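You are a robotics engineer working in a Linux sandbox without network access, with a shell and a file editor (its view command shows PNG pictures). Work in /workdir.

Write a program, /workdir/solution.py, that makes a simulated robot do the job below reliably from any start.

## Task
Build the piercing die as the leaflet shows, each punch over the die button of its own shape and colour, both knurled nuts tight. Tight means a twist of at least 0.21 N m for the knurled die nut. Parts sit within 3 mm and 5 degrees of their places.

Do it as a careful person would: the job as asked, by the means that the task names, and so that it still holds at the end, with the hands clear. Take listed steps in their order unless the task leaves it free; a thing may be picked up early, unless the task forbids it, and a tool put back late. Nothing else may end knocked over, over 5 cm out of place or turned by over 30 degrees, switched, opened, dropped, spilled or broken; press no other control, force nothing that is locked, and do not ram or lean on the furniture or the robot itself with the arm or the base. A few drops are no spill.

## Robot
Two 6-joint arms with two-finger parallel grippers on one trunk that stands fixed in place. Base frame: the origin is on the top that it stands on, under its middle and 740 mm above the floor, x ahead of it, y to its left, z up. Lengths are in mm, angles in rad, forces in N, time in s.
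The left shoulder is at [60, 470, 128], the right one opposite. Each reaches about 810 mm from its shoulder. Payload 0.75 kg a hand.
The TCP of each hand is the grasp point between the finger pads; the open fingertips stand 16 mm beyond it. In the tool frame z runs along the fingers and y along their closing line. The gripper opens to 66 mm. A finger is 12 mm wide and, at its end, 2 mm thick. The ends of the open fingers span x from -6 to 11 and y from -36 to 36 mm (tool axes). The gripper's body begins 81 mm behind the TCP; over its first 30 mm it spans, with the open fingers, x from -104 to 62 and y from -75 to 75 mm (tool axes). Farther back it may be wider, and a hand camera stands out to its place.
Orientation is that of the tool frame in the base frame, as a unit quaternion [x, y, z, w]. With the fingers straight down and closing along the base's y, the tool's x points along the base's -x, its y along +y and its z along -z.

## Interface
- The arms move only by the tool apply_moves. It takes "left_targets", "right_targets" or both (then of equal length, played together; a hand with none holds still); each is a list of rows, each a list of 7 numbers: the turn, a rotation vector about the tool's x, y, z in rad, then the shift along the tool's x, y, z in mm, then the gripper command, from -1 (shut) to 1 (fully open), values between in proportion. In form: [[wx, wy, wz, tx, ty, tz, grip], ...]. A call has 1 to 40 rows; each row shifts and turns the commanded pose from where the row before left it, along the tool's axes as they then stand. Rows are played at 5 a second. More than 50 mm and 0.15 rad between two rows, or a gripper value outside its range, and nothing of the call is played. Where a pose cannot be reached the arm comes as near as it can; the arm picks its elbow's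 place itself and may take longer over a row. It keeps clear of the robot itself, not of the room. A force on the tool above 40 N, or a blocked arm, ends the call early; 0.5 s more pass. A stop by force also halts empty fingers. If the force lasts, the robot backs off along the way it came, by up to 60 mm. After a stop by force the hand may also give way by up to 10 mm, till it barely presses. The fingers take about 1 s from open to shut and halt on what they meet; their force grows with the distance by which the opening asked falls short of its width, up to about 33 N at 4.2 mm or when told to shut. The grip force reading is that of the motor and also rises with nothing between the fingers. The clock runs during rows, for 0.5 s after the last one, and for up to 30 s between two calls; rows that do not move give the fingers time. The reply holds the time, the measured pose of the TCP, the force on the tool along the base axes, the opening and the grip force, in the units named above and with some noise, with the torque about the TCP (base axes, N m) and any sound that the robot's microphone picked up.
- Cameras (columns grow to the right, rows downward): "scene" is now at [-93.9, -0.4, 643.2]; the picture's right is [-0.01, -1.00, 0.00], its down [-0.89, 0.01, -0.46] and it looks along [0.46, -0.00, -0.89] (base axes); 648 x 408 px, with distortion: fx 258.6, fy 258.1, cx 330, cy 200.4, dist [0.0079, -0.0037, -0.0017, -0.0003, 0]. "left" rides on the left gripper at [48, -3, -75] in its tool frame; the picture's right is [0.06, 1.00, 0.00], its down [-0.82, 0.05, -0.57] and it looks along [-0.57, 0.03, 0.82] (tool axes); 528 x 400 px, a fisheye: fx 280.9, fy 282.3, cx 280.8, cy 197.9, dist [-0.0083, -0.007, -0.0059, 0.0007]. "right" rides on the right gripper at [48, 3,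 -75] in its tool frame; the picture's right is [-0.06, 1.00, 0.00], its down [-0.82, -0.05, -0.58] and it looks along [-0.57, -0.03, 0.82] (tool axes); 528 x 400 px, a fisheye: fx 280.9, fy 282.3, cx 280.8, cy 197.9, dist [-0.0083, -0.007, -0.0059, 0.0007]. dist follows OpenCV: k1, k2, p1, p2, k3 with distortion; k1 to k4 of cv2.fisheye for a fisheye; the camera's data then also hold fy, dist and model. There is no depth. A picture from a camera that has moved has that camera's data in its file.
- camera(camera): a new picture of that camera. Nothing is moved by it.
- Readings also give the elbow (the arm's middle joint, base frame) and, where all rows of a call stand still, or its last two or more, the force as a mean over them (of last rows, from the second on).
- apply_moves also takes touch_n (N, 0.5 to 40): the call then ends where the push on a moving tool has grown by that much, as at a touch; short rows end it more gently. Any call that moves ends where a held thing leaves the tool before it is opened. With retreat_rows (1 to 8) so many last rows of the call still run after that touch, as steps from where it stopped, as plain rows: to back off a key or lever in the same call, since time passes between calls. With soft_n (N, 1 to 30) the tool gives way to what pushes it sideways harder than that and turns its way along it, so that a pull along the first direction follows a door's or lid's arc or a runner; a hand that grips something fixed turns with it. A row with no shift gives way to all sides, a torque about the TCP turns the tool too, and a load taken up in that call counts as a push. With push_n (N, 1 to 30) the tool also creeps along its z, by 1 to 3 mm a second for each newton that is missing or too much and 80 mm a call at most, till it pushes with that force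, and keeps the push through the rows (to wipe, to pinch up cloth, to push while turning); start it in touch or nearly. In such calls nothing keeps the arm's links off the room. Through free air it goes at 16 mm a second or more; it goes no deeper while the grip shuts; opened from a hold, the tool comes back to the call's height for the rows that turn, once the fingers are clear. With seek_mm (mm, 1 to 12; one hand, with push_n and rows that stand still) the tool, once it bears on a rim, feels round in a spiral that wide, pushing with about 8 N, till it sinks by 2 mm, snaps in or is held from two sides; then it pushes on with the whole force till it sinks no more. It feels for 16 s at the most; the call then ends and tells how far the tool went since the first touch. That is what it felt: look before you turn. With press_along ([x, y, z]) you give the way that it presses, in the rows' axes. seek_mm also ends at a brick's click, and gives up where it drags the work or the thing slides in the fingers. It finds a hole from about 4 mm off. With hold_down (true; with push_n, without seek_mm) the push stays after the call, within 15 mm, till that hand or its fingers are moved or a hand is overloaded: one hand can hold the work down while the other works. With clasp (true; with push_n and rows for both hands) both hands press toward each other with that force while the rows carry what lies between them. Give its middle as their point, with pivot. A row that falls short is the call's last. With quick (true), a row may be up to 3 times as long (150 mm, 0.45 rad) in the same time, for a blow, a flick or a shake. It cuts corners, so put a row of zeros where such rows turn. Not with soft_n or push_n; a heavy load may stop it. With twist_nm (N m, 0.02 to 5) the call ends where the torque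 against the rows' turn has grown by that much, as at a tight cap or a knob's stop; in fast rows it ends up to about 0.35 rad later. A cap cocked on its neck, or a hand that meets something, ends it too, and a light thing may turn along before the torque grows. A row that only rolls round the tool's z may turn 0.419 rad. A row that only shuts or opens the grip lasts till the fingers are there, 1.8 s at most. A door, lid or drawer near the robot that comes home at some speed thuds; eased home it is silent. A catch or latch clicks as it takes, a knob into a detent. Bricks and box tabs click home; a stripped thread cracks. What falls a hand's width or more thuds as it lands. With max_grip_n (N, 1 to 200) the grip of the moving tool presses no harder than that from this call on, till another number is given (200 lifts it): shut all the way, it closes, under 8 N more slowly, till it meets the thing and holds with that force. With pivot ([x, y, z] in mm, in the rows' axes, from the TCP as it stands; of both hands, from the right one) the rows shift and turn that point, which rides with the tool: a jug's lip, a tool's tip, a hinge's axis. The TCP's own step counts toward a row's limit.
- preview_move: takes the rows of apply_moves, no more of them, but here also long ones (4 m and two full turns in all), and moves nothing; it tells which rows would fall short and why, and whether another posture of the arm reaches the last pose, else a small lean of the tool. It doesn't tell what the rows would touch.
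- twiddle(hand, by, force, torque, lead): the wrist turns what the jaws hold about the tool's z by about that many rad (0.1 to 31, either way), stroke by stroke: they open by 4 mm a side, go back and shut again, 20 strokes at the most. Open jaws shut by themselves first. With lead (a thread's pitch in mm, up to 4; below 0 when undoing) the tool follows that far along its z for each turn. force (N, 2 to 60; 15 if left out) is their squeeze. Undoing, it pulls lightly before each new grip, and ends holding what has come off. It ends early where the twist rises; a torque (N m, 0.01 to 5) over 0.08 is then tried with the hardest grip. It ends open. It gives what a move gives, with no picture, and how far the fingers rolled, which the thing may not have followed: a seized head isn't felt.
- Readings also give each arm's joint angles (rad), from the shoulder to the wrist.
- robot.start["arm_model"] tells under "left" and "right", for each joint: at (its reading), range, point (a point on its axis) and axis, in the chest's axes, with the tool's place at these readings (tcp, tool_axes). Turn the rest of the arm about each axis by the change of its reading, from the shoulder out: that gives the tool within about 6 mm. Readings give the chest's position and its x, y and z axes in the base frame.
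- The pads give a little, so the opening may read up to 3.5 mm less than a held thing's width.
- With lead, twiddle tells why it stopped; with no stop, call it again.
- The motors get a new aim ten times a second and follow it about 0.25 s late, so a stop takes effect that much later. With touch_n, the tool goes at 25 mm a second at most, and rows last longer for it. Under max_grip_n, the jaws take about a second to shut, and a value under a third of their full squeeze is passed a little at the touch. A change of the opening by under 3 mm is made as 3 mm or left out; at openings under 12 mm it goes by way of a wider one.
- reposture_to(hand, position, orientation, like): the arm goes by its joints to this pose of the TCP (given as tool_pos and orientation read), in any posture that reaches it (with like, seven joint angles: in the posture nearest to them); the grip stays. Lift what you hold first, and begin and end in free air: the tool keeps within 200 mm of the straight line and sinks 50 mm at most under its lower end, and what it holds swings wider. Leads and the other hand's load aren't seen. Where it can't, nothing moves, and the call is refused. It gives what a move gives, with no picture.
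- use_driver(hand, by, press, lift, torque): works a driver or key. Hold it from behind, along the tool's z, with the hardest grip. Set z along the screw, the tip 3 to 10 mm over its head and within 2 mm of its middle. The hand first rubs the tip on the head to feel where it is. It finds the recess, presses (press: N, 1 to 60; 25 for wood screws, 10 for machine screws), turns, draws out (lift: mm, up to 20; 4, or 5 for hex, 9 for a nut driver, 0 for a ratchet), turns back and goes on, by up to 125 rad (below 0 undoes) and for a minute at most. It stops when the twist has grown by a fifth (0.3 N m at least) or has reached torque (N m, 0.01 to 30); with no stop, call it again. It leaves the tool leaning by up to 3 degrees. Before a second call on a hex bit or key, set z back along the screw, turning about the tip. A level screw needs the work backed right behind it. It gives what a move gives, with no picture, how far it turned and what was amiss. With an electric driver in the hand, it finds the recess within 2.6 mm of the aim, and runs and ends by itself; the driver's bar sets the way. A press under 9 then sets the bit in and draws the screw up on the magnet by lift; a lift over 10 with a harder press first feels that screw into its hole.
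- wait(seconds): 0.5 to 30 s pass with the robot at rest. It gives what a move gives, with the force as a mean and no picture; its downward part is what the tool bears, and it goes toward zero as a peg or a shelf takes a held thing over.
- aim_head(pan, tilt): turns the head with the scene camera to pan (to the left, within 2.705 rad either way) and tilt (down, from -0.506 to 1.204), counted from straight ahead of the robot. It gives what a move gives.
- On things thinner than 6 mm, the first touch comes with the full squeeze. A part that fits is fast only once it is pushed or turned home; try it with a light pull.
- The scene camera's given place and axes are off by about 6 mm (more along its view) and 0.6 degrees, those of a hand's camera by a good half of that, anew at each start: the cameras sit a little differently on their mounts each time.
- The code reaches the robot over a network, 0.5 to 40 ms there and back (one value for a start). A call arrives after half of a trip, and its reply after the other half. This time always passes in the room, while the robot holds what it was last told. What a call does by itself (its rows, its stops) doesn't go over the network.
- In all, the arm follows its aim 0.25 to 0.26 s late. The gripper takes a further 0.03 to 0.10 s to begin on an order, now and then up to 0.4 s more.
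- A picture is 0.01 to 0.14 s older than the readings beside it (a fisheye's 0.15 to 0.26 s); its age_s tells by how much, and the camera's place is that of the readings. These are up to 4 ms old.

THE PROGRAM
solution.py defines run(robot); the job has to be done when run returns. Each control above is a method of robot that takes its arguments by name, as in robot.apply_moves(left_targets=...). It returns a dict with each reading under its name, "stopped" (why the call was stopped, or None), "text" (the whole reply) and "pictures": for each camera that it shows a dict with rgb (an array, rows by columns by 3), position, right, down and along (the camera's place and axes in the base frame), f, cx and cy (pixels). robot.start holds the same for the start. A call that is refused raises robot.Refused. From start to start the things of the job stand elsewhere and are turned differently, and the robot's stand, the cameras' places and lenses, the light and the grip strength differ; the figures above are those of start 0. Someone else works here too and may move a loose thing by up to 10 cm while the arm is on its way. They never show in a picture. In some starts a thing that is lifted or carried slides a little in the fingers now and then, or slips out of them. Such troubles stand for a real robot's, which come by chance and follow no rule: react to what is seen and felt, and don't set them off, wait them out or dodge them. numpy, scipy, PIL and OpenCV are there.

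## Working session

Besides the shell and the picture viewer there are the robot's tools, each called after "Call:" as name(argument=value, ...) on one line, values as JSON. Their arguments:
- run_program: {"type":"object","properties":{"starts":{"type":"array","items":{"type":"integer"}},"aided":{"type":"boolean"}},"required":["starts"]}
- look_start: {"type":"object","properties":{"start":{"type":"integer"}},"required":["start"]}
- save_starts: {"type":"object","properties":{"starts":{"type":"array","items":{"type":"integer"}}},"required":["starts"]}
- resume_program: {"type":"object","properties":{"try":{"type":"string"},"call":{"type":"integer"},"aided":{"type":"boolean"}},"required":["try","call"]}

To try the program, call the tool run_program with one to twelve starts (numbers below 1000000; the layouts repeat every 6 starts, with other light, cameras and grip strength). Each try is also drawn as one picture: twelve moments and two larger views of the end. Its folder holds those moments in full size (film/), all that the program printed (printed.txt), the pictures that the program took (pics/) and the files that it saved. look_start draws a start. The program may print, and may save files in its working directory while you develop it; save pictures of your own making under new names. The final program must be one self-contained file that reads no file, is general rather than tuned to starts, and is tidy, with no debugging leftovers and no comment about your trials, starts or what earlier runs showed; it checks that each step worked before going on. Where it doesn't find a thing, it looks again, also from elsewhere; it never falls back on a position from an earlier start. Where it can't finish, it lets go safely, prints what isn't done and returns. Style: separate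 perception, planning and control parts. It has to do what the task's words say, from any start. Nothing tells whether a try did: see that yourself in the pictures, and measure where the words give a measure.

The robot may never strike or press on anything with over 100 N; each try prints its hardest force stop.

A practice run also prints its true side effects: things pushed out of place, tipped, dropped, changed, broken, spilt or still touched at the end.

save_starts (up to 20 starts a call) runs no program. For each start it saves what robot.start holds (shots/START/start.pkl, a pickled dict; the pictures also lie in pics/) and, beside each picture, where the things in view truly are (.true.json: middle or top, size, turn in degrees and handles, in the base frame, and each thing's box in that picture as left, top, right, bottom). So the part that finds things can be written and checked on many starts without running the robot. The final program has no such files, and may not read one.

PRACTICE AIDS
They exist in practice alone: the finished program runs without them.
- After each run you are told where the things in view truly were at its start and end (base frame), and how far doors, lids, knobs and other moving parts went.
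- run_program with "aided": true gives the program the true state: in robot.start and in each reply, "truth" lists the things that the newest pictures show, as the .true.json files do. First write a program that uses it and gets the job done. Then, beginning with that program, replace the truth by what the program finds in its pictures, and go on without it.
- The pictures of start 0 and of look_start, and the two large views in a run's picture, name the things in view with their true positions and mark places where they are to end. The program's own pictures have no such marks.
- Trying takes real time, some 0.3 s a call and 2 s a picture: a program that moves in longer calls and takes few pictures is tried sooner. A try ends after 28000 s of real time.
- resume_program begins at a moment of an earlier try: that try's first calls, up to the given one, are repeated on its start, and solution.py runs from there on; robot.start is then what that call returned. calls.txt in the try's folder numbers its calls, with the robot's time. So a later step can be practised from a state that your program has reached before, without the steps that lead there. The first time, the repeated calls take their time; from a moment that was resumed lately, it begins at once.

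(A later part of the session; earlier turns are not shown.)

```bash
cd /workdir && cat src/60_job* src/30_arm*
```

```text
# ====================================================================== job

TRIES = 7
HEAD_TILT = 1.1


class Job:
    """The order of the work, and what to do when a step goes wrong."""

    def __init__(self, robot):
        self.robot = robot
        self.arms = {side: Worker(robot, side) for side in ('left', 'right')}
        self.world = World([arm.kinematics.shoulder for arm in self.arms.values()])
        for arm in self.arms.values():
            arm.world = self.world

    def use(self, side):
        """Get all but one arm out of the way; returns that one."""
        for arm in self.arms.values():
            if arm.side != side:
                arm.park()
        return self.arms.get(side)

    def scene(self):
        self.use(None)
        return View(self.robot.camera(camera='scene')['pictures']['scene'])

    def prepare(self):
        """Find everything with the head and let each arm get its bearings; failing that, look from elsewhere."""
        for pan in (0, 0.3, -0.3):
            if pan:
                self.robot.aim_head(pan=pan, tilt=HEAD_TILT)
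            try:
                self.world.survey(self.scene())
                for side in self.arms:
                    self.use(side).get_bearings()
                return
            except Setback as setback:
                print(f'Setback: {setback}.')
        raise Setback('the die cannot be found')

    def places_to_look(self, thing):
        """Where a lost thing was last, then where the head suspects it, then all over the table."""
        berth = self.world.berth(thing)
        yield carry(berth.place, thing.kind.shape.middle) if berth else thing.middle * (1, 1, 0)
        for find in self.world.search(self.scene(), thing)[:3]:
            yield carry(find.pose, thing.kind.shape.middle)
        yield from product((60, 200, 340), (-300, -150, 0, 150, 300), [0])

    def find(self, thing):
        for point in self.places_to_look(thing):
            arms = sorted(self.arms.values(), key=lambda arm: abs(np.linalg.norm(arm.kinematics.shoulder - point) - 380))
            arm = next((arm for arm, yaw in product(arms, (-45, 0, -90, -135, 45))
                        if self.use(arm.side).peer_at(point, 210, yaw)), None)
            if arm and self.world.recognise(arm.look_round(), thing):
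                return
        raise Setback(f'the {thing.kind.name} is nowhere to be seen')

    def planner(self, thing):
        calibrations = {side: arm.calibration for side, arm in self.arms.items()}
        return Planner(calibrations, thing.kind, self.world.bodies(thing), self.world.table_top)

    def leg_for(self, thing, seat, ask_robot=False):
        """The best first leg from where a thing is to a seat, or None."""
        planner, release = self.planner(thing), shift(z=seat.release)

        def passable(leg):
            way = planner.way_to(leg, thing.pose, self.arms[leg.side].pose, seat.entry + 22 if leg.final else 25)
            return way and (not ask_robot or self.use(leg.side).can_follow(way, 7))

        leg = planner.choose(thing.pose, release @ self.world.die @ seat.place, passable, thing.shunned)
        return leg._replace(goal=invert(release) @ leg.goal) if leg and leg.final else leg

    def cost(self, thing, seat):
        if self.world.has_entered(thing, seat):
            return -99
        leg = self.leg_for(thing, seat)
        return leg.cost if leg else 99

    def next_pair(self, seats):
        """The part and the seat to do next: the easiest of the pairing that is easiest in all."""
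        things = self.world.loose(seats[0].kind)
        seats = [seat for seat in seats if seat.kind is seats[0].kind]
        for thing in things:
            if thing.lost:
                self.find(thing)
        if len(seats) == 1:
            return things[0], seats[0]
        costs = [[self.cost(thing, seat) for thing in things] for seat in seats]
        trace('costs', np.round(costs, 1).tolist())  #dev
        order = min(permutations(range(len(things))), key=lambda order: sum(row[k] for row, k in zip(costs, order)))
        row = min(range(len(seats)), key=lambda row: costs[row][order[row]])
        return things[order[row]], seats[row]

    def choose_end(self, thing, seat):
        """Of a fallen part whose ends are alike, count the handier one as its top."""
        if thing.kind.reversible and not thing.upright:
            first, cost = thing.pose, self.cost(thing, seat)
            thing.pose = about(frame(position=thing.middle), (0, 0, 0, 0, 0, np.pi)) @ first
            if self.cost(thing, seat) > cost:
                thing.pose = first

    def fetch(self, thing, seat):
        """Pick a thing up with the arm and the grasp that suit its seat; returns the leg begun."""
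        self.choose_end(thing, seat)
        for _ in range(4):
            leg, middle, before = self.leg_for(thing, seat, True), thing.middle, thing.pose
            if not leg:
                raise thing.lose('cannot be taken to its place from where it seems to be')
            trace('leg', thing.kind.name, leg.side, 'final' if leg.final else show(leg.goal), round(leg.cost, 1), show(thing.pose @ leg.hold @ DOWN))  #dev
            arm = self.use(leg.side)
            arm.look_over(thing, leg.hold, HOVER)
            if np.linalg.norm(thing.middle - middle) < 4 and abs(heading(thing.pose @ invert(before))) < 0.12:
                break
        thing.shunned.append(leg)
        arm.take(thing, leg.hold)
        return leg

    def bring(self, thing, seat):
        """Carry a thing into its seat, by way of the table if need be; returns the arm that let go of it."""
        for _ in range(4):
            leg = self.fetch(thing, seat)
            arm = self.arms[leg.side]
            if leg.final:
                thing.pose = arm.insert(seat, leg.goal)
                return arm
            arm.set_down(leg.goal)
        raise Setback(f'the {thing.kind.name} gets no nearer to its place')

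    def hand_over(self, thing, seat):
        """Bring the handiest arm over a thing that is in its seat; returns that arm."""
        planner, place = self.planner(thing), shift(z=seat.release) @ self.world.die @ seat.place
        costs = planner.table(place, 0)
        for side, *grasp in sorted(costs, key=costs.get)[:12]:
            if self.use(side).reach(shift(z=30) @ place @ planner.holds[tuple(grasp)]):
                return self.arms[side]
        raise Setback(f'no arm gets to the {thing.kind.name}')

    def fit(self, thing, seat):
        if self.world.has_entered(thing, seat):
            arm, thing.pose = self.hand_over(thing, seat), shift(z=(seat.place - thing.pose)[2, 3]) @ thing.pose
            arm.look_round()
        else:
            arm = self.bring(thing, seat)
        pressed = seat.release and seat.kind is not NUT and arm.press_home(thing.pose)
        arm.withdraw()
        if not (pressed or thing.kind is NUT or not seat.release and self.world.is_home(arm.look_round(), thing)):
            raise thing.lose('is not home')
        thing.seat = seat

    def tighten(self, nut):
        arm = self.hand_over(nut, nut.seat)
        arm.tighten(nut)
        nut.tight = self.world.is_home(arm.look_round(), nut)
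        if not nut.tight:
            raise Setback('the nut is stiff but not down')

    def advance(self):
        world = self.world
        checkpoint(self, world.undone()[0] if not world.slack_nuts() else 'tighten')  #dev
        if world.slack_nuts():
            self.tighten(world.slack_nuts()[0])
        else:
            self.fit(*self.next_pair(next(world.vacant(seats) for seats in STEPS if world.vacant(seats))))

    def build(self):
        """Work through the leaflet's steps; each gets several tries."""
        setbacks = Counter()
        while self.world.undone():
            stage = len(self.world.undone())
            try:
                self.advance()
            except Setback as setback:
                trace('SETBACK', setback)  #dev
                setbacks[stage] += 1
                if setbacks[stage] == TRIES:
                    raise
                print(f'Setback: {setback}.')
                self.get_clear()

    def get_clear(self):
        for arm in self.arms.values():
            if not arm.parked:
                arm.get_clear()

    def finish(self):
        for arm in self.arms.values():
            with suppress(Setback):
                arm.park()
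        undone = self.world.undone()
        print('Not done: ' + ', '.join(undone) + '.' if undone else 'The die is built and both nuts are tight.')


def run(robot):
    job = Job(robot)
    try:
        job.prepare()
        job.build()
    except Setback as setback:
        print(f'Giving up: {setback}.')
        job.get_clear()
    job.finish()

# ================================================================ arm model

JOINTS = [0, 1, 3, 4, 5, 6]


class Kinematics:
    """The arm as its motors tell it."""

    def __init__(self, start, side):
        model = start['arm_model'][side]
        chest = frame(np.array(start['chest axes']).T, start['chest position'])
        self.rest = np.array(model['at'])[JOINTS]
        self.limits = np.array(model['range'])[JOINTS]
        self.points = carry(chest, np.array(model['point'])[JOINTS])
        axes = np.array(model['axis'])[JOINTS] @ chest[:3, :3].T
        self.axes = axes / np.linalg.norm(axes, axis=1)[:, None]
        self.tool = chest @ frame(nearest_rotation(np.array(model['tool_axes']).T), model['tcp'])
        self.shoulder, self.sense = self.points[1], np.sign(self.axes[0][2])
        self.wrist = carry(invert(self.tool), self.points[4])
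        self.span = np.linalg.norm(self.points[2] - self.points[1]) + np.linalg.norm(self.points[4] - self.points[2])

    def chain(self, joints):
        """The tool's pose, and a point on and the direction of each joint's axis."""
        rotation, offset = np.eye(3), np.zeros(3)
        points, axes = np.empty((6, 3)), np.empty((6, 3))
        for k, angle in enumerate(joints - self.rest):
            points[k], axes[k] = rotation @ self.points[k] + offset, rotation @ self.axes[k]
            rotation = rotation @ rotation_of(self.axes[k] * angle)
            offset = points[k] - rotation @ self.points[k]
        return frame(rotation, offset) @ self.tool, points, axes

    def pose(self, joints):
        return self.chain(joints)[0]

    def solve(self, target, seed):
        """The joints nearest to seed that put the tool at target, or None."""
        joints = np.array(seed, float)
        for _ in range(40):
            pose, points, axes = self.chain(joints)
            miss = np.r_[target[:3, 3] - pose[:3, 3], vector_of(target[:3, :3] @ pose[:3, :3].T)]
            if np.abs(miss[:3]).max() < 0.003 and np.abs(miss[3:]).max() < 2e-5:
                return joints
            jacobian = np.vstack([np.cross(axes, pose[:3, 3] - points).T, axes.T])
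            step = np.linalg.solve(jacobian + 1e-9 * np.eye(6), miss)
            joints += step * min(1, 0.4 / np.abs(step).max())
        return None

    def reconcile(self, reading, joints):
        """The joints that agree best with both rounded readings, the tool's pose and the joints' angles."""
        pose, points, axes = self.chain(joints)
        jacobian = np.vstack([np.cross(axes, pose[:3, 3] - points).T / 0.08, axes.T / 0.001])
        miss = np.r_[(reading - pose)[:3, 3] / 0.08, vector_of(reading[:3, :3] @ pose[:3, :3].T) / 0.001]
        return joints + np.linalg.solve(jacobian.T @ jacobian + np.eye(6) / 0.0004 ** 2, jacobian.T @ miss)

    def stretch(self, target):
        """The share of its full length that the arm needs to put the tool at target."""
        return np.linalg.norm(carry(target, self.wrist) - self.shoulder) / self.span

    def seed(self, target):
        """An elbow-up posture with the hand hanging down near target."""
        out = carry(target, self.wrist) - self.shoulder
        swing = np.arctan2(out[1], out[0])
        return np.array([self.sense * swing, 0.1, 1.5, 0.0, 1.55, self.sense * wrap(swing - heading(target))])

    def levers(self, joints, point):
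        """Torque on each joint, in N m, per newton that pulls a point in the tool's frame down."""
        pose, points, axes = self.chain(joints)
        return np.cross(axes, carry(pose, point) - points) @ -UP / 1000

    def burden(self, joints, payload):
        """Rough torque on each joint from the arm's own weight and a payload in kg, in N m."""
        pose, points, axes = self.chain(joints)
        masses = ((2, 0.9, 0.3 * points[1] + 0.7 * points[2]), (3, 0.5, (points[2] + points[3]) / 2),
                  (4, 0.4, (points[3] + points[4]) / 2), (6, 0.8, carry(pose, (-10, 0, -110))),
                  (6, payload, carry(pose, (0, 0, TIP_Z))))
        torque = np.zeros(6)
        for count, mass, centre in masses:
            lever = centre - points[:count]
            torque[:count] += (axes[:count, 1] * lever[:, 0] - axes[:count, 0] * lever[:, 1]) * mass * 0.00981
        return torque


Sighting = namedtuple('Sighting', 'joints burden tool pivot information visit')


class Calibration:
    """Where the tool truly is, learnt from pictures of things whose place is known.

    The unknowns are the joints' offsets, their give under the arm's weight, a twist
    at the arm's foot, one at the tool, and a small one that holds for the present visit only.
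    """

    DOUBT = np.r_[0.025, 0.025, 0.025, 0.05, 0.05, 0.05, 1e-6, 0.001, 0.002, 0.008, 0.008, 1e-6,
                  7, 7, 1.0, 0.002, 0.002, 0.025, 1.2, 1.2, 2.0, 0.007, 0.007, 0.007,
                  0.35, 0.35, 0.35, 0.002, 0.002, 0.002]

    def __init__(self, kinematics, centre=np.eye(4)):
        self.kinematics, self.centre = kinematics, centre
        self.payload = 0.0
        self.values = np.zeros(len(self.DOUBT))
        self.covariance = np.diag(self.DOUBT ** 2)
        self.sightings = []
        self.visit = 0

    def burden(self, joints):
        return self.kinematics.burden(joints, self.payload)

    def _bend(self, burden):
        return self.values[:6] + self.values[6:12] * burden

    def _foot(self, present=True):
        return about(self.centre, self.values[12:18] + present * self.values[24:])

    def _pose(self, joints, burden, present):
        flange = self.kinematics.pose(joints + self._bend(burden))
        return self._foot(present) @ flange @ from_twist(self.values[18:24])

    def pose(self, joints):
        return self._pose(joints, self.burden(joints), True)

    def solve(self, target, seed):
        """The readings at which the tool truly is at target, or None."""
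        flange = invert(self._foot()) @ target @ invert(from_twist(self.values[18:24]))
        bent = self.kinematics.solve(flange, seed + self.values[:6])
        return None if bent is None else bent - self._bend(self.burden(bent - self.values[:6]))

    def _jacobian(self, joints, burden, pivot, present):
        pose, points, axes = self.kinematics.chain(joints + self._bend(burden))
        screws = np.vstack([np.cross(points, axes).T, axes.T])
        foot = adjoint(self.centre)
        return adjoint(invert(pivot)) @ np.hstack([screws, screws * burden, foot, adjoint(pose), foot * present])

    def motion(self, joints, pivot):
        """The tool's twist, in pivot's axes, per unit of each joint."""
        return self._jacobian(joints, self.burden(joints), pivot, True)[:, :6]

    def doubt(self, joints, pivot):
        """Covariance, in pivot's axes, of the error of pose(joints)."""
        jacobian = self._jacobian(joints, self.burden(joints), pivot, True)
        return jacobian @ self.covariance @ jacobian.T + spread(0.4, 0.4, 0.002, 0.002)

    def new_visit(self):
        self.visit += 1
        self.values[24:] = 0
        self._refit()

    def learn(self, joints, tool, pivot, information):
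        self.sightings.append(Sighting(joints, self.burden(joints), tool, pivot, information, self.visit))
        self.sightings = self.sightings[:10] + self.sightings[10:][-30:]
        self._refit()

    def _refit(self):
        for _ in range(3 if len(self.sightings) < 10 else 2):
            normal = np.diag(self.DOUBT ** -2.0)
            pull = -normal @ self.values
            for joints, burden, tool, pivot, information, visit in self.sightings:
                present = visit == self.visit
                slop = spread(0.25, 0.3, 0.0012, 0.0008) if present else spread(0.45, 0.5, 0.0025, 0.002)
                weight = information @ np.linalg.inv(np.eye(6) + slop @ information)
                miss = to_twist(invert(pivot) @ tool @ invert(self._pose(joints, burden, present)) @ pivot)
                if len(self.sightings) > 4:
                    weight = weight / max(1.0, miss @ weight @ miss / 25)
                jacobian = self._jacobian(joints, burden, pivot, present)
                normal += jacobian.T @ weight @ jacobian
                pull += jacobian.T @ weight @ miss
            self.covariance = np.linalg.inv(normal)
            self.values += self.covariance @ pull


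class Friction:
    """By how much each joint's command has to lead it.

    The lead is a sag plus a band on the side of travel; both grow with the joint's load.
    Columns: sag, sag per N m, band, band per N m.
    """

    USUAL_LOAD = np.array([0, 6.3, 3.7, 0, 0, 0])
    GUESS = np.array([[-2, 0, 2.8, 0], [-15, -6.5, 18, 3.5], [-3, -7, 7, 1],
                      [10, 0, 3.5, 0], [-1, -10, 4, 0], [-4, 0, 3.5, 0]]) * 1e-3
    DOUBT = np.array([[2, 0, 1, 0], [8, 2, 4, 1.2], [5, 3, 2, 1],
                      [6, 8, 1.5, 0], [5, 8, 1.5, 0], [4, 0, 1.5, 0]]) * 1e-3
    SCATTER = np.array([1.4, 2.0, 2.2, 2.0, 2.0, 2.2]) * 1e-3

    def __init__(self):
        self.values = self.GUESS.copy()
        self.covariance = np.array([np.diag(row ** 2) for row in self.DOUBT])

    def state(self):
        return self.values.copy(), self.covariance.copy()

    def restore(self, state):
        self.values, self.covariance = state

    def _terms(self, burden, directions):
        load = burden - self.USUAL_LOAD
        return np.c_[np.ones(6), load, directions, directions * load]

    def lead(self, burden, directions):
        return (self._terms(burden, directions) * self.values).sum(1)

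    def learn(self, burden, directions, lead, stuck):
        """Take in the lead at which each driven joint came to rest; a stuck one needs more than that."""
        terms = self._terms(burden, directions)
        surprises = lead - self.lead(burden, directions)
        for k in np.flatnonzero(directions):
            if stuck[k] and surprises[k] * directions[k] < 0:
                continue
            covariance = self.covariance[k] + np.diag(np.array([0.55, 0, 0.25, 0]) * self.SCATTER[k]) ** 2
            gain = covariance @ terms[k] / (terms[k] @ covariance @ terms[k] + self.SCATTER[k] ** 2)
            self.values[k] += gain * (surprises[k] + stuck[k] * directions[k] * 0.001)
            self.covariance[k] = covariance - np.outer(gain, terms[k] @ covariance)
        self.values[:, 2] = np.clip(self.values[:, 2], 0.4 * self.GUESS[:, 2], 2 * self.GUESS[:, 2])
```

```bash
cd /workdir && cat src/35_world* src/40_planning*
```

```text
# ==================================================== what is known of the table

STOCK = [seat.kind for seats in STEPS for seat in seats]
RACKED = [PILLAR, PILLAR, *PUNCHES.values()]
POOR_FIT, GOOD_FIT, SURE_FIT = 0.35, 0.45, 0.5


def kept_level(old, new, point):
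    """The old pose, slid and turned on its support until a point of the thing is in line with the new pose's."""
    start, end = carry(old, point), carry(new, point)
    return planar(*end[:2], heading(new @ invert(old))) @ shift(*-start[:2]) @ old


class Thing:
    """A part, and what is known of its place.  A lost one keeps the pose where it was last known to be."""

    def __init__(self, kind, pose, lost=False):
        self.kind, self.pose, self.lost = kind, pose, lost
        self.seat = None
        self.tight = False
        self.seen_by = None
        self.shunned = []

    def lose(self, why):
        """Count the thing as lost; returns the setback to raise."""
        self.lost, self.seat, self.seen_by = True, None, None
        return Setback(f'the {self.kind.name} {why}')

    @property
    def body(self):
        return Body(self.kind.shape, self.pose)

    @property
    def middle(self):
        return carry(self.pose, self.kind.shape.middle)

    @property
    def upright(self):
        return tilt(self.pose) < 0.3


class World:
    """The die, the rack and the parts.  The die, as the head first saw it, is the reference for all."""

    def __init__(self, shoulders):
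        self.robot = Body(robot_shape(shoulders), np.eye(4))
        self.die = self.rack = None
        self.things = []
        self.table_top = None
        self.pin_scores = np.zeros(2)

    def bodies(self, *without):
        fixed = [self.robot, Body(BASE.shape, self.die), Body(RACK.shape, self.rack)] if self.things else [self.robot]
        return fixed + [thing.body for thing in self.things if thing not in without and not thing.lost]

    def near(self, pose, *without):
        return [body for body in self.bodies(*without)[1:] if distance(body.pose, pose) < 190]

    def vacant(self, seats):
        return [seat for seat in seats if not any(thing.seat is seat for thing in self.things)]

    def loose(self, kind):
        return [thing for thing in self.things if thing.kind is kind and not thing.seat]

    def slack_nuts(self):
        return [thing for thing in self.things if thing.kind is NUT and thing.seat and not thing.tight]

    def undone(self):
        unfitted = [f'fitting the {seat.kind.name}' for seats in STEPS for seat in self.vacant(seats)]
        return unfitted + ['tightening the nut'] * (STOCK.count(NUT) - sum(thing.tight for thing in self.things))

    def has_entered(self, thing, seat):
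        """Whether a thing is so far into a seat that it need not be taken up again."""
        x, y, z = (thing.pose - self.die @ seat.place)[:3, 3]
        return thing.upright and np.hypot(x, y) < 4 and z < seat.release + 3

    def berth(self, thing):
        """The rack's socket or the die's seat that a thing is in or over, as a Seat in the base frame; or None."""
        berths = [seat._replace(place=self.die @ seat.place) for seats in STEPS for seat in self.vacant(seats)]
        berths += [Seat(kind, self.rack @ socket, RACK.shape.height - socket[2, 3])
                   for kind, socket in product(RACKED, RACK_SOCKETS)]
        return next((berth for berth in berths if berth.kind is thing.kind and thing.upright
                     and np.linalg.norm((berth.place - thing.pose)[:2, 3]) < 14), None)

    def depth_of(self, thing):
        """How far a thing has to be drawn straight up before it is free."""
        berth = self.berth(thing)
        return max(0.0, berth.place[2, 3] + berth.entry - thing.pose[2, 3]) if berth else 0.0

    def survey(self, view):
        """Find everything in a picture from the head; a part that does not show counts as lost."""
        survey = Survey(view, [self.robot])
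        finds = survey.share_out([BASE]) + survey.share_out([RACK, STRIPPER, PLATE, SHOE])
        places = {find.kind.name: find.pose for find in finds}
        if BASE.name not in places or RACK.name not in places:
            raise Setback('the die and the rack are not both in view')
        self.die, self.rack = places[BASE.name], places[RACK.name]
        finds += survey.rack_contents(self.rack, RACKED)
        finds += survey.share_out([SPRING, SPRING, NUT, NUT, *BUTTONS.values()])
        self.table_top = survey.table_top([find.pose for find in finds])
        self.things = [Thing(kind, self.die, lost=True) for kind in STOCK]
        for find in finds:
            for thing in [thing for thing in self.things if thing.lost and thing.kind is find.kind][:1]:
                thing.pose, thing.lost = find.pose, False

    def search(self, view, thing):
        """Where in a view a lost thing might stand or lie on the table, the likeliest first."""
        finds = Survey(view, self.bodies()).candidates(thing.kind, [np.eye(4), *thing.kind.falls], 2)
        trace('search', thing.kind.name, *(f'{carry(f.pose, f.kind.shape.middle).round()} t{tilt(f.pose) / DEG:.0f} m{f.merit:.2f} q{f.quality:.2f};' for f in finds[:4]))  #dev
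        if finds: trace_fit('search ' + thing.kind.name, view, thing.kind.shape, thing.pose, Fit(finds[0].pose, finds[0].quality, 0, 0, 0), self.near(finds[0].pose))  #dev
        return finds

    def search_berth(self, view, thing):
        """Whether a lost thing shows in the berth that it was last at; if so, it is lost no more."""
        berth = self.berth(thing)
        if berth:
            place = planar(*berth.place[:2, 3], heading(thing.pose), berth.place[2, 3])
            fits = [locate(view, thing.kind.shape, shift(z=depth) @ place, spread(1, 3, 0.03, 0.03), self.near(place))
                    for depth in np.arange(0, berth.entry + 8, 8)]
            fit = max(fits, key=lambda fit: fit.quality)
            trace_fit('berth ' + thing.kind.name, view, thing.kind.shape, place, fit, self.near(place))  #dev
            if fit.quality > SURE_FIT and fit.count > 20:
                thing.pose, thing.lost = shift(z=max(0, (fit.pose - place)[2, 3])) @ place, False
        return not thing.lost

    def recognise(self, view, thing):
        """Whether a lost thing shows clearly in a close view; if so, it is lost no more."""
        if not self.search_berth(view, thing):
            for find in [find for find in self.search(view, thing) if distance(find.pose, view.pose) < 330][:1]:
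                if find.quality > SURE_FIT and find.merit > 0.2:
                    thing.pose, thing.lost = find.pose, False
        return not thing.lost

    def sight_die(self, arm, picture):
        """Teach an arm where it truly is, from a picture that shows the die."""
        view, tool = arm.view(picture), arm.pose
        others = self.near(self.die)[1:]
        fit = locate(view, BASE.shape, self.die, arm.calibration.doubt(arm.joints, self.die), others)
        trace_fit('die', view, BASE.shape, self.die, fit, others)  #dev
        if fit.quality < GOOD_FIT or fit.count < 40:
            return None
        arm.calibration.learn(arm.joints, self.die @ invert(fit.pose) @ tool, self.die, fit.information)
        arm.carry_load()
        return fit

    def weigh_pins(self, view):
        """Gather evidence on which of the die's long sides the pins are."""
        for k, die in enumerate((self.die, self.die @ turn(z=np.pi))):
            fit = align(view, BASE.shape, die, die, die, spread(0.3, 0.3, 0.001, 0.001), reaches=(2,))
            self.pin_scores[k] += np.sum(fit.scores.get('pin', 0))

    def orient_die(self):
        trace('pins', self.pin_scores)  #dev
        if self.pin_scores[1] > self.pin_scores[0]:
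            self.die, self.pin_scores = self.die @ turn(z=np.pi), self.pin_scores[::-1]

    def examine(self, arm, picture, thing):
        """Find a resting thing near where it is believed to be; returns its pose as the arm reckons it, or None."""
        kind, view, pivot = thing.kind, arm.view(picture), frame(position=thing.middle)
        size = np.ptp(carry(thing.pose, kind.shape.corners), axis=0)[:2].max()
        may_turn = bool(kind.closings) if abs(thing.pose[2, 2]) > 0.9 else True
        spins = [0.0]
        if thing.seen_by == arm.side:
            doubt = spread(1.5, 0, 0, min(0.04, 2 / size) * may_turn)
        else:
            doubt = spread(5, 0, 0, min(0.12, 8 / size) * may_turn)
            if kind.closings and thing.upright:
                spins = {1: [0.0, np.pi], 4: [0.0, -np.pi / 6, np.pi / 6]}.get(kind.turns, spins)
        covariance, others = doubt + arm.calibration.doubt(arm.joints, pivot), self.near(thing.pose, thing)
        fits = [locate(view, kind.shape, thing.pose @ turn(z=spin), covariance, others, pivot) for spin in spins]
        fit = max(fits, key=lambda fit: fit.quality + label_score(fit, 'pin', 'round', 'cross'))
        trace_fit(kind.name, view, kind.shape, thing.pose, fit, others)  #dev
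        if fit.quality < GOOD_FIT:
            return None
        thing.pose, thing.seen_by = kept_level(thing.pose, fit.pose, kind.shape.middle), arm.side
        return fit.pose

    def examine_load(self, arm, picture, fresh=False):
        """Find how the held thing sits in the fingers; returns whether it shows there.

        One picture tells depth poorly, so the simplest account that fits is taken: the thing
        has stayed, or it has slid straight down, or it has also swung about the closing line.
        """
        thing, view, tool = arm.load, arm.view(picture), arm.pose
        kind, others = thing.kind, self.near(thing.pose, thing)
        pads = carry(tool, (TIP_X, 0, TIP_Z - 4))
        pivot = planar(*pads[:2], heading(tool), pads[2])
        keyed = kind.turns and not kind.closings and thing.upright and not fresh

        def account(across, down, swing):
            deviations = np.array([across, 0.5, down, 0.002, swing, 0.05 if keyed else 0.008])
            return locate(view, kind.shape, thing.pose, np.diag(deviations ** 2), others, pivot)

        fits = [account(0.8 if fresh else 0.03, 0.01, 0.001), account(0.01, 3, 0.001), account(0.15, 3, 0.06)]
        if max(fit.quality for fit in fits) < SURE_FIT:
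            fits.append(account(3, 5, 0.2))
        fit = next(fit for fit in fits if fit.quality > max(fit.quality for fit in fits) - 0.09)
        trace('  load', ['stayed', 'SLID', 'SWUNG', 'WIDE'][[f is fit for f in fits].index(True)], [round(f.quality, 2) for f in fits], (to_twist(invert(pivot) @ fit.pose @ invert(thing.pose) @ pivot) / (1, 1, 1, DEG, DEG, DEG)).round(1))  #dev
        trace_fit('held ' + kind.name, view, kind.shape, thing.pose, fit, others)  #dev
        if fit.quality > POOR_FIT:
            arm.held = invert(tool) @ fit.pose
            arm.carry_load()
        return fit.quality > POOR_FIT

    def is_home(self, view, thing):
        """Whether a thing shows at its pose, and not clearly better higher up or askew."""
        kind, others = thing.kind, self.near(self.die, thing)
        home, free = (locate(view, kind.shape, thing.pose, spread(0.6, up, lean, 0.03 * bool(kind.turns)), others)
                      for up, lean in ((0.3, 0.003), (4, 0.03)))
        trace_fit('seated ' + kind.name, view, kind.shape, thing.pose, home, others)  #dev
        trace_fit('free ' + kind.name, view, kind.shape, thing.pose, free, others)  #dev
        astray = (free.pose - thing.pose)[2, 3] > 3 or tilt(free.pose) > 4 * DEG
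        return free.quality > POOR_FIT and (not astray or home.quality > free.quality - 0.12)

    def play(self, view, seat):
        """How far the parts that guide a seat's part lie from their places, as a motion of the seat."""
        leading = PILLAR if seat.kind in (SPRING, PLATE) else PLATE
        guides = [thing for thing in self.things if thing.seat and thing.kind is leading
                  and (seat.kind is not SPRING or distance(thing.seat.place, seat.place) < 40)]
        twists = []
        for guide in guides:
            doubt = spread(0.2, 0.05, 0.008, 0) if leading is PILLAR else spread(0.8, 0.1, 0.001, 0.005)
            place = self.die @ guide.seat.place
            fit = locate(view, leading.shape, place, doubt, self.near(self.die, guide))
            trace_fit('guide ' + leading.name, view, leading.shape, place, fit, self.near(self.die, guide))  #dev
            if fit.quality > GOOD_FIT and fit.count > 20:
                guide.pose = kept_level(place, fit.pose, (0, 0, leading.shape.height))
            twists.append([*(guide.pose - place)[:3, 3], 0, 0, heading(guide.pose @ invert(place)) * (leading is PLATE)])
        return about(frame(position=self.die[:3, 3]), np.mean(twists, 0)) if twists else np.eye(4)

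# ================================================================= planning

OPEN_GAP = 66.0
DOWN = turn(y=np.pi)
FINGER_SECTIONS = np.array([(16, -1.6, 8.4, 0, 2.5), (-22, -16, 16.5, 3.7, 19), (-38, -22, 20, 5.3, 23),
                            (-46, -27, 33, 5.5, 27), (-70, -27, 33, 5.5, 27)])
HAND_BOXES = [((-33, 33), (-76, 76), (-115, -70)), ((-38, 38), (-40, 40), (-235, -115)),
              ((38, 66), (-14, 14), (-100, -68)), ((-104, -33), (-30, 30), (-125, -81))]
TRANSIT_MARGIN, TRANSIT_HEADROOM, TRANSIT_FLOOR = 14, 22, 55


def hand_at(place, lean=0.0):
    """The tool's pose with its fingertips at place, pointing down and leaning about their closing line."""
    return place @ DOWN @ turn(y=lean) @ shift(-TIP_X, 0, -TIP_Z)


def looking_at(point, reach, yaw, lean=0.0):
    """The tool's pose that shows a point from that far off, in the part of the picture free of fingers."""
    axes = planar(0, 0, yaw) @ DOWN @ turn(y=lean)
    return shift(*point) @ axes @ shift(reach * np.sin(0.3) - 48, 0, 75 - reach * np.cos(0.3))


def between(start, end, stride=25.0, swing=0.12):
    """Evenly spaced poses from just after start to end."""
    vector = vector_of(start[:3, :3].T @ end[:3, :3])
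    count = int(max(1, np.ceil(distance(start, end) / stride), np.ceil(np.linalg.norm(vector) / swing)))
    return [frame(start[:3, :3] @ rotation_of(vector * share), start[:3, 3] + share * (end - start)[:3, 3])
            for share in np.arange(1, count + 1) / count]


def box_points(spans, spacing):
    axes = [np.linspace(low, high, int(np.ceil((high - low) / spacing)) + 1) for low, high in spans]
    points = np.stack(np.meshgrid(*axes, indexing='ij'), -1).reshape(-1, 3)
    return points[((points == points.min(0)) | (points == points.max(0))).any(1)]


@lru_cache(maxsize=64)
def hand_points(gap):
    """Points on the outside of the hand, in the tool's frame."""
    points = [box_points(spans, 12) for spans in HAND_BOXES]
    for z in np.arange(16, -70, -4.0):
        x0, x1, y0, y1 = (np.interp(-z, -FINGER_SECTIONS[:, 0], column) for column in FINGER_SECTIONS.T[1:])
        for side in SIDES:
            points.append(box_points(((x0, x1), (y0 + gap / 2, y1 + gap / 2), (z, z)), 6) * (1, side, 1))
    return np.vstack(points)


def load_points(kind, held):
    """Points on the outside of a held part, in the tool's frame."""
    return carry(held, np.vstack([kind.shape.fixed_edges.points[::3], kind.shape.corners]))


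def pole_gap(points):
    """How near some points come to the head's pole, which leans back."""
    ahead = points[:, 0] - 24 + 0.12 * np.maximum(points[:, 2] - 80, 0)
    return np.hypot(np.maximum(ahead, 0), np.maximum(np.abs(points[:, 1]) - 23, 0)).min()


class Chart:
    """How high things stand above each spot of the table."""

    FINE = 2

    def __init__(self, bodies):
        self.heights = np.zeros(np.multiply(GRID.shape[:2], self.FINE), np.uint8)
        solids = [carry(pose, solid.corners) for shape, pose in bodies for solid in shape.solids]
        for corners in sorted(solids, key=lambda corners: corners[:, 2].max()):
            if corners[:, 2].max() < 255:
                paint(self.heights, cells(corners)[:, ::-1] * self.FINE, round(corners[:, 2].max()))
        self._grown = {}

    def shortfall(self, points, margin):
        """By how much some points would have to rise to clear all that lies within margin of them."""
        if margin not in self._grown:
            self._grown[margin] = cv2.dilate(self.heights, disc(round(margin / CELL * self.FINE)))
        at = np.clip(np.round(cells(points) * self.FINE).astype(int), 0, np.subtract(self.heights.shape, 1))
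        return float((self._grown[margin][at[:, 0], at[:, 1]] - points[:, 2]).max())

    def lift(self, pose, points):
        """How far to raise the tool from pose for it to travel freely, also over parts that have been moved."""
        points = carry(pose, points)
        return max(0.0, self.shortfall(points, TRANSIT_MARGIN) + TRANSIT_HEADROOM, TRANSIT_FLOOR - points[:, 2].min())


def posture(calibration, target):
    """The joints that put the tool at target with room to spare, or None."""
    kinematics = calibration.kinematics
    if kinematics.stretch(target) > 0.985:
        return None
    joints = calibration.solve(target, kinematics.seed(target))
    if joints is None or np.abs(joints[3]) > 1.3 or joints[4] < 0.2:
        return None
    return joints if (joints > kinematics.limits[:, 0] + 0.1).all() and (joints < kinematics.limits[:, 1] - 0.1).all() else None


def drawn_in(calibration, pose, stretch=0.96):
    """The pose, moved toward the shoulder until the arm needs no more than that share of its length."""
    kinematics = calibration.kinematics
    inward = (kinematics.shoulder - pose[:3, 3]) * (1, 1, 0)
    for _ in range(30):
        if kinematics.stretch(pose) > stretch:
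            pose = shift(*(0.015 * inward)) @ pose
    return pose


def swing(calibration, postures):
    """The tool's poses as the joints go evenly through some postures."""
    poses = []
    for start, end in zip(postures, postures[1:]):
        count = int(np.ceil(np.abs((end - start) / (0.055, 0.06, 0.07, 0.1, 0.1, 0.11)).max() + 1e-6))
        poses += [calibration.pose(start + (end - start) * k / count) for k in range(1, count + 1)]
    return poses


def routes(calibration, start, target, chart, points):
    """Ways for the tool from start to target: straight up, across by the joints, straight down."""
    clear = [shift(z=chart.lift(pose, points)) @ pose for pose in (start, target)]
    room = min(25, min(pole_gap(carry(pose, points)) for pose in (start, target)) - 2)
    for detour, (rise, stretch) in product((0, 70, 140), ((0, 0.985), (25, 0.96), (55, 0.96), (95, 0.96), (25, 0.85),
                                                         (70, 0.85), (70, 0.75), (130, 0.8))):
        top = max(pose[2, 3] for pose in clear) + rise
        raised = [drawn_in(calibration, shift(x=detour * (pose[0, 3] < 150), z=top - pose[2, 3] if rise else 0) @ pose, stretch)
                  for pose in clear]
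        postures = [posture(calibration, pose) for pose in raised]
        if any(joints is None for joints in postures):
            continue
        across = between(clear[0], raised[0]) + swing(calibration, postures) + between(raised[1], clear[1])
        swept = [carry(pose, points) for pose in across]
        if all(chart.shortfall(at, TRANSIT_MARGIN - 3) < 6 - TRANSIT_HEADROOM and pole_gap(at) > room for at in swept):
            poses = [start, *between(start, clear[0], 15), *across, *between(clear[1], target, 15)]
            yield [pose for before, pose in zip(poses, poses[1:]) if not np.allclose(before, pose, atol=2e-3)] or [target]


# A leg carries a part to goal; hold is the tool's pose in the part's frame.
Leg = namedtuple('Leg', 'side hold goal final cost')
BEARINGS = 24
LEANS = np.array([0, *(side * lean for lean in (10, 20, 30, 40, 50, 90, 130, 140) for side in SIDES)]) * DEG
RELAY_COST = 7.0
HOVER = 70


def grip_opening(kind):
    return kind.width + 12


def hold_of(kind, bearing, lean, tips):
    """The tool's pose in a part's frame.  Fingers that lean take it higher up and reach past its axis."""
    aslant = abs(np.sin(lean))
    place = planar(0, 0, bearing * 2 * np.pi / BEARINGS, tips + 4 * aslant + 3 * max(0, -np.cos(lean)))
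    return hand_at(place, lean) @ shift(z=4 * aslant ** 4)


class Planner:
    """Chooses arm and grasp for a part, and a stop on the table if no single grasp will do."""

    def __init__(self, calibrations, kind, others, table_top):
        self.calibrations, self.kind, self.table_top = calibrations, kind, table_top
        self.chart = Chart(others)
        self.hand = hand_points(grip_opening(kind))
        self.frontier = GRID[table_top][:, 0].max() + 20
        bearings = range(0, BEARINGS, BEARINGS // kind.closings if kind.closings else 1)
        self.holds = {grasp: hold_of(kind, *grasp) for grasp in product(bearings, LEANS, kind.tips)}

    def cost(self, side, pose, hold):
        """How awkward it is for an arm to hold the part like that at pose; inf if it can't."""
        calibration, tool = self.calibrations[side], pose @ hold
        slant = np.arccos(np.clip(-tool[2, 2], -1, 1))
        if slant > 53 * DEG or abs(tool[2, 1]) > 0.1 or calibration.kinematics.stretch(tool) > 0.975:
            return np.inf
        points = carry(tool, self.hand)
        gap = pole_gap(points)
        column = np.linalg.norm(points[:, :2] - calibration.kinematics.points[0, :2], axis=1).min()
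        if gap < 12 or self.chart.shortfall(points, 1.5) > -1:
            return np.inf
        loaded = np.vstack([self.hand, load_points(self.kind, invert(hold))])
        clear = shift(z=self.chart.lift(tool, loaded)) @ tool
        if posture(calibration, clear) is None:
            return np.inf
        joints = posture(calibration, tool)
        if joints is None:
            return np.inf
        pivots = calibration.kinematics.chain(joints)[1]
        gap = min(gap, pole_gap(np.linspace(pivots[2], pivots[4], 12)) - 30)
        tight = sum(cost for margin, cost in ((4, 3), (7, 1), (12, 0.4)) if self.chart.shortfall(points, margin) > 0)
        sideways = np.hypot(*(carry(invert(pose), carry(tool, (48, 0, -75)))[:2]))
        return (tight + (slant / (20 * DEG)) ** 2 + (max(0, calibration.kinematics.stretch(clear) - 0.86) / 0.06) ** 2
                + (max(0, 35 - gap) / 12) ** 2 + (max(0, 45 - sideways) / 12) ** 2 + 0.03 * joints[5] ** 2
                + (max(0, 115 - column) / 15) ** 2 + 2 * joints[3] ** 2
                + (max(0, points[:, 0].max() - self.frontier) / 25) ** 2)

    def table(self, pose, steepest=np.pi):
        """The cost of every grasp on the part at pose."""
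        costs = {(side, bearing, lean, tips): 0.5 * self.kind.tips.index(tips) + self.cost(side, pose, hold)
                 for side, ((bearing, lean, tips), hold) in product(self.calibrations, self.holds.items())
                 if abs(lean) <= steepest}
        return {grasp: cost for grasp, cost in costs.items() if np.isfinite(cost)}

    def legs(self, takes, goal, puts, final):
        """All legs that join a way of taking the part with a way of putting it at goal, the best first."""
        period = BEARINGS // self.kind.turns if self.kind.turns else 1
        best = {}
        for (side, bearing, *rest), cost in puts.items():
            key = (side, bearing % period, *rest)
            best[key] = min(best.get(key, (np.inf, 0)), (cost, bearing))
        legs = []
        for (side, bearing, *rest), cost in takes.items():
            if (side, bearing % period, *rest) in best:
                more, ending = best[(side, bearing % period, *rest)]
                spin = turn(z=(ending - bearing) * 2 * np.pi / BEARINGS)
                legs.append(Leg(side, self.holds[(bearing, *rest)], goal @ spin, final, cost + more))
        return sorted(legs, key=lambda leg: leg.cost)

    def spots(self, yaws, count, rest=np.eye(4)):
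        """Free places on the table, in easy reach of both arms, where the part could be put."""
        footprint = load_points(self.kind, rest) * (1, 1, 0)
        spots = []
        for x, y, yaw in product(range(90, 360, 15), range(-300, 301, 15), yaws):
            spot = planar(x, y, yaw)
            points = carry(spot, footprint)
            rows, columns = np.round(cells(points)).astype(int).T
            if self.chart.shortfall(points, 12) <= 0 and self.table_top[rows, columns].mean() > 0.9:
                reach = max(distance(spot, frame(position=calibration.kinematics.shoulder))
                            for calibration in self.calibrations.values())
                crowding = sum(30 for margin in (20, 30) if self.chart.shortfall(points, margin) > 0)
                spots.append((reach + crowding + max(0, 120 - pole_gap(points)), spot))
        chosen = []
        for _, spot in sorted(spots, key=lambda pair: pair[0]):
            if len(chosen) < count and all(distance(spot, other) > 50 or abs(heading(invert(other) @ spot)) > 0.3
                                           for other in chosen):
                chosen.append(spot)
        return [spot @ rest for spot in chosen]

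    def resting_places(self, side, hold):
        """Where an arm can put down the part that it holds: standing if that can be done, else lying."""
        places = []
        for rest in [np.eye(4), *self.kind.falls[:1]]:
            spots = self.spots(np.arange(12) * np.pi / 6, 60, rest)
            if rest[2, 2] < 0.9:
                spots = [spot @ turn(z=heading(hold) + half) for spot in spots for half in (0, np.pi)]
            costs = [self.cost(side, spot, hold) for spot in spots]
            places += [spots[k] for k in np.argsort(costs)[:3] if np.isfinite(costs[k])]
        return places

    def way_to(self, leg, pose, start, rise):
        """A way from start down to the part, if there is one and it leads on to the leg's goal; else None."""
        calibration = self.calibrations[leg.side]
        loaded = np.vstack([hand_points(round(self.kind.width)), load_points(self.kind, invert(leg.hold))])
        hover = drawn_in(calibration, shift(z=HOVER) @ pose @ leg.hold, 0.975)
        there, onward = (next(routes(calibration, first, last, self.chart, points), None) for first, last, points in (
            (start, hover, hand_points(66)), (hover, shift(z=rise) @ leg.goal @ leg.hold, loaded)))
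        return there + between(hover, pose @ leg.hold) if there and onward else None

    def choose(self, pose, goal, passable, shunned=()):
        """The best leg that is passable and unlike the shunned ones, or None."""
        def like(leg, others):
            return sum(leg.side == other.side and leg.final == other.final
                       and np.linalg.norm(to_twist(invert(leg.hold) @ other.hold)[3:]) < 0.2 for other in others)
        barred = []
        for leg in sorted(self.plan(pose, goal), key=lambda leg: leg.cost + 0.75 * like(leg, shunned) ** 2):
            if len(barred) < 16 and not like(leg, barred):
                if passable(leg):
                    return leg
                barred.append(leg)
        return None

    def plan(self, pose, goal):
        """First legs for getting the part from pose to goal, the best first."""
        legs = self.legs(self.table(pose, 0), goal, self.table(goal, 0), True)
        if legs and legs[0].cost < 0.7:
            return legs
        takes, puts = self.table(pose), self.table(goal, 0 if self.kind is NUT else np.pi)
        legs = self.legs(takes, goal, puts, True)
        relay = RELAY_COST * (2 if self.kind.shape.height > 2 * self.kind.width else 1)
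        first, last = heading(pose), heading(goal)
        yaws = [first + share * wrap(last - first) for share in (0.5, 0.25, 0.75)] if self.kind.long else [last]
        for spot in self.spots(yaws, 3) if not legs or legs[0].cost > relay - 2 else ():
            stops = self.table(spot)
            for onward in self.legs(stops, goal, puts, True)[:1]:
                legs += [leg._replace(cost=leg.cost + relay + onward.cost) for leg in self.legs(takes, spot, stops, False)]
        if tilt(pose) > 0.3 and len(legs) < 3:
            legs += self.turnings(takes, self.kind.falls[0] if pose[2, 2] < -0.9 else pose)
        return sorted(legs, key=lambda leg: leg.cost)

    def turnings(self, takes, lying):
        """Legs that lay a fallen part where and how it can be stood up from."""
        legs = []
        for spot in self.spots(np.arange(6) * np.pi / 3, 12, shift(*-lying[:2, 3]) @ lying):
            for onward in sorted(self.table(spot, 1).values())[:1]:
                legs += [leg._replace(cost=leg.cost + 4 * RELAY_COST + onward)
                         for leg in self.legs(takes, spot, self.table(spot), False)]
        return legs
```

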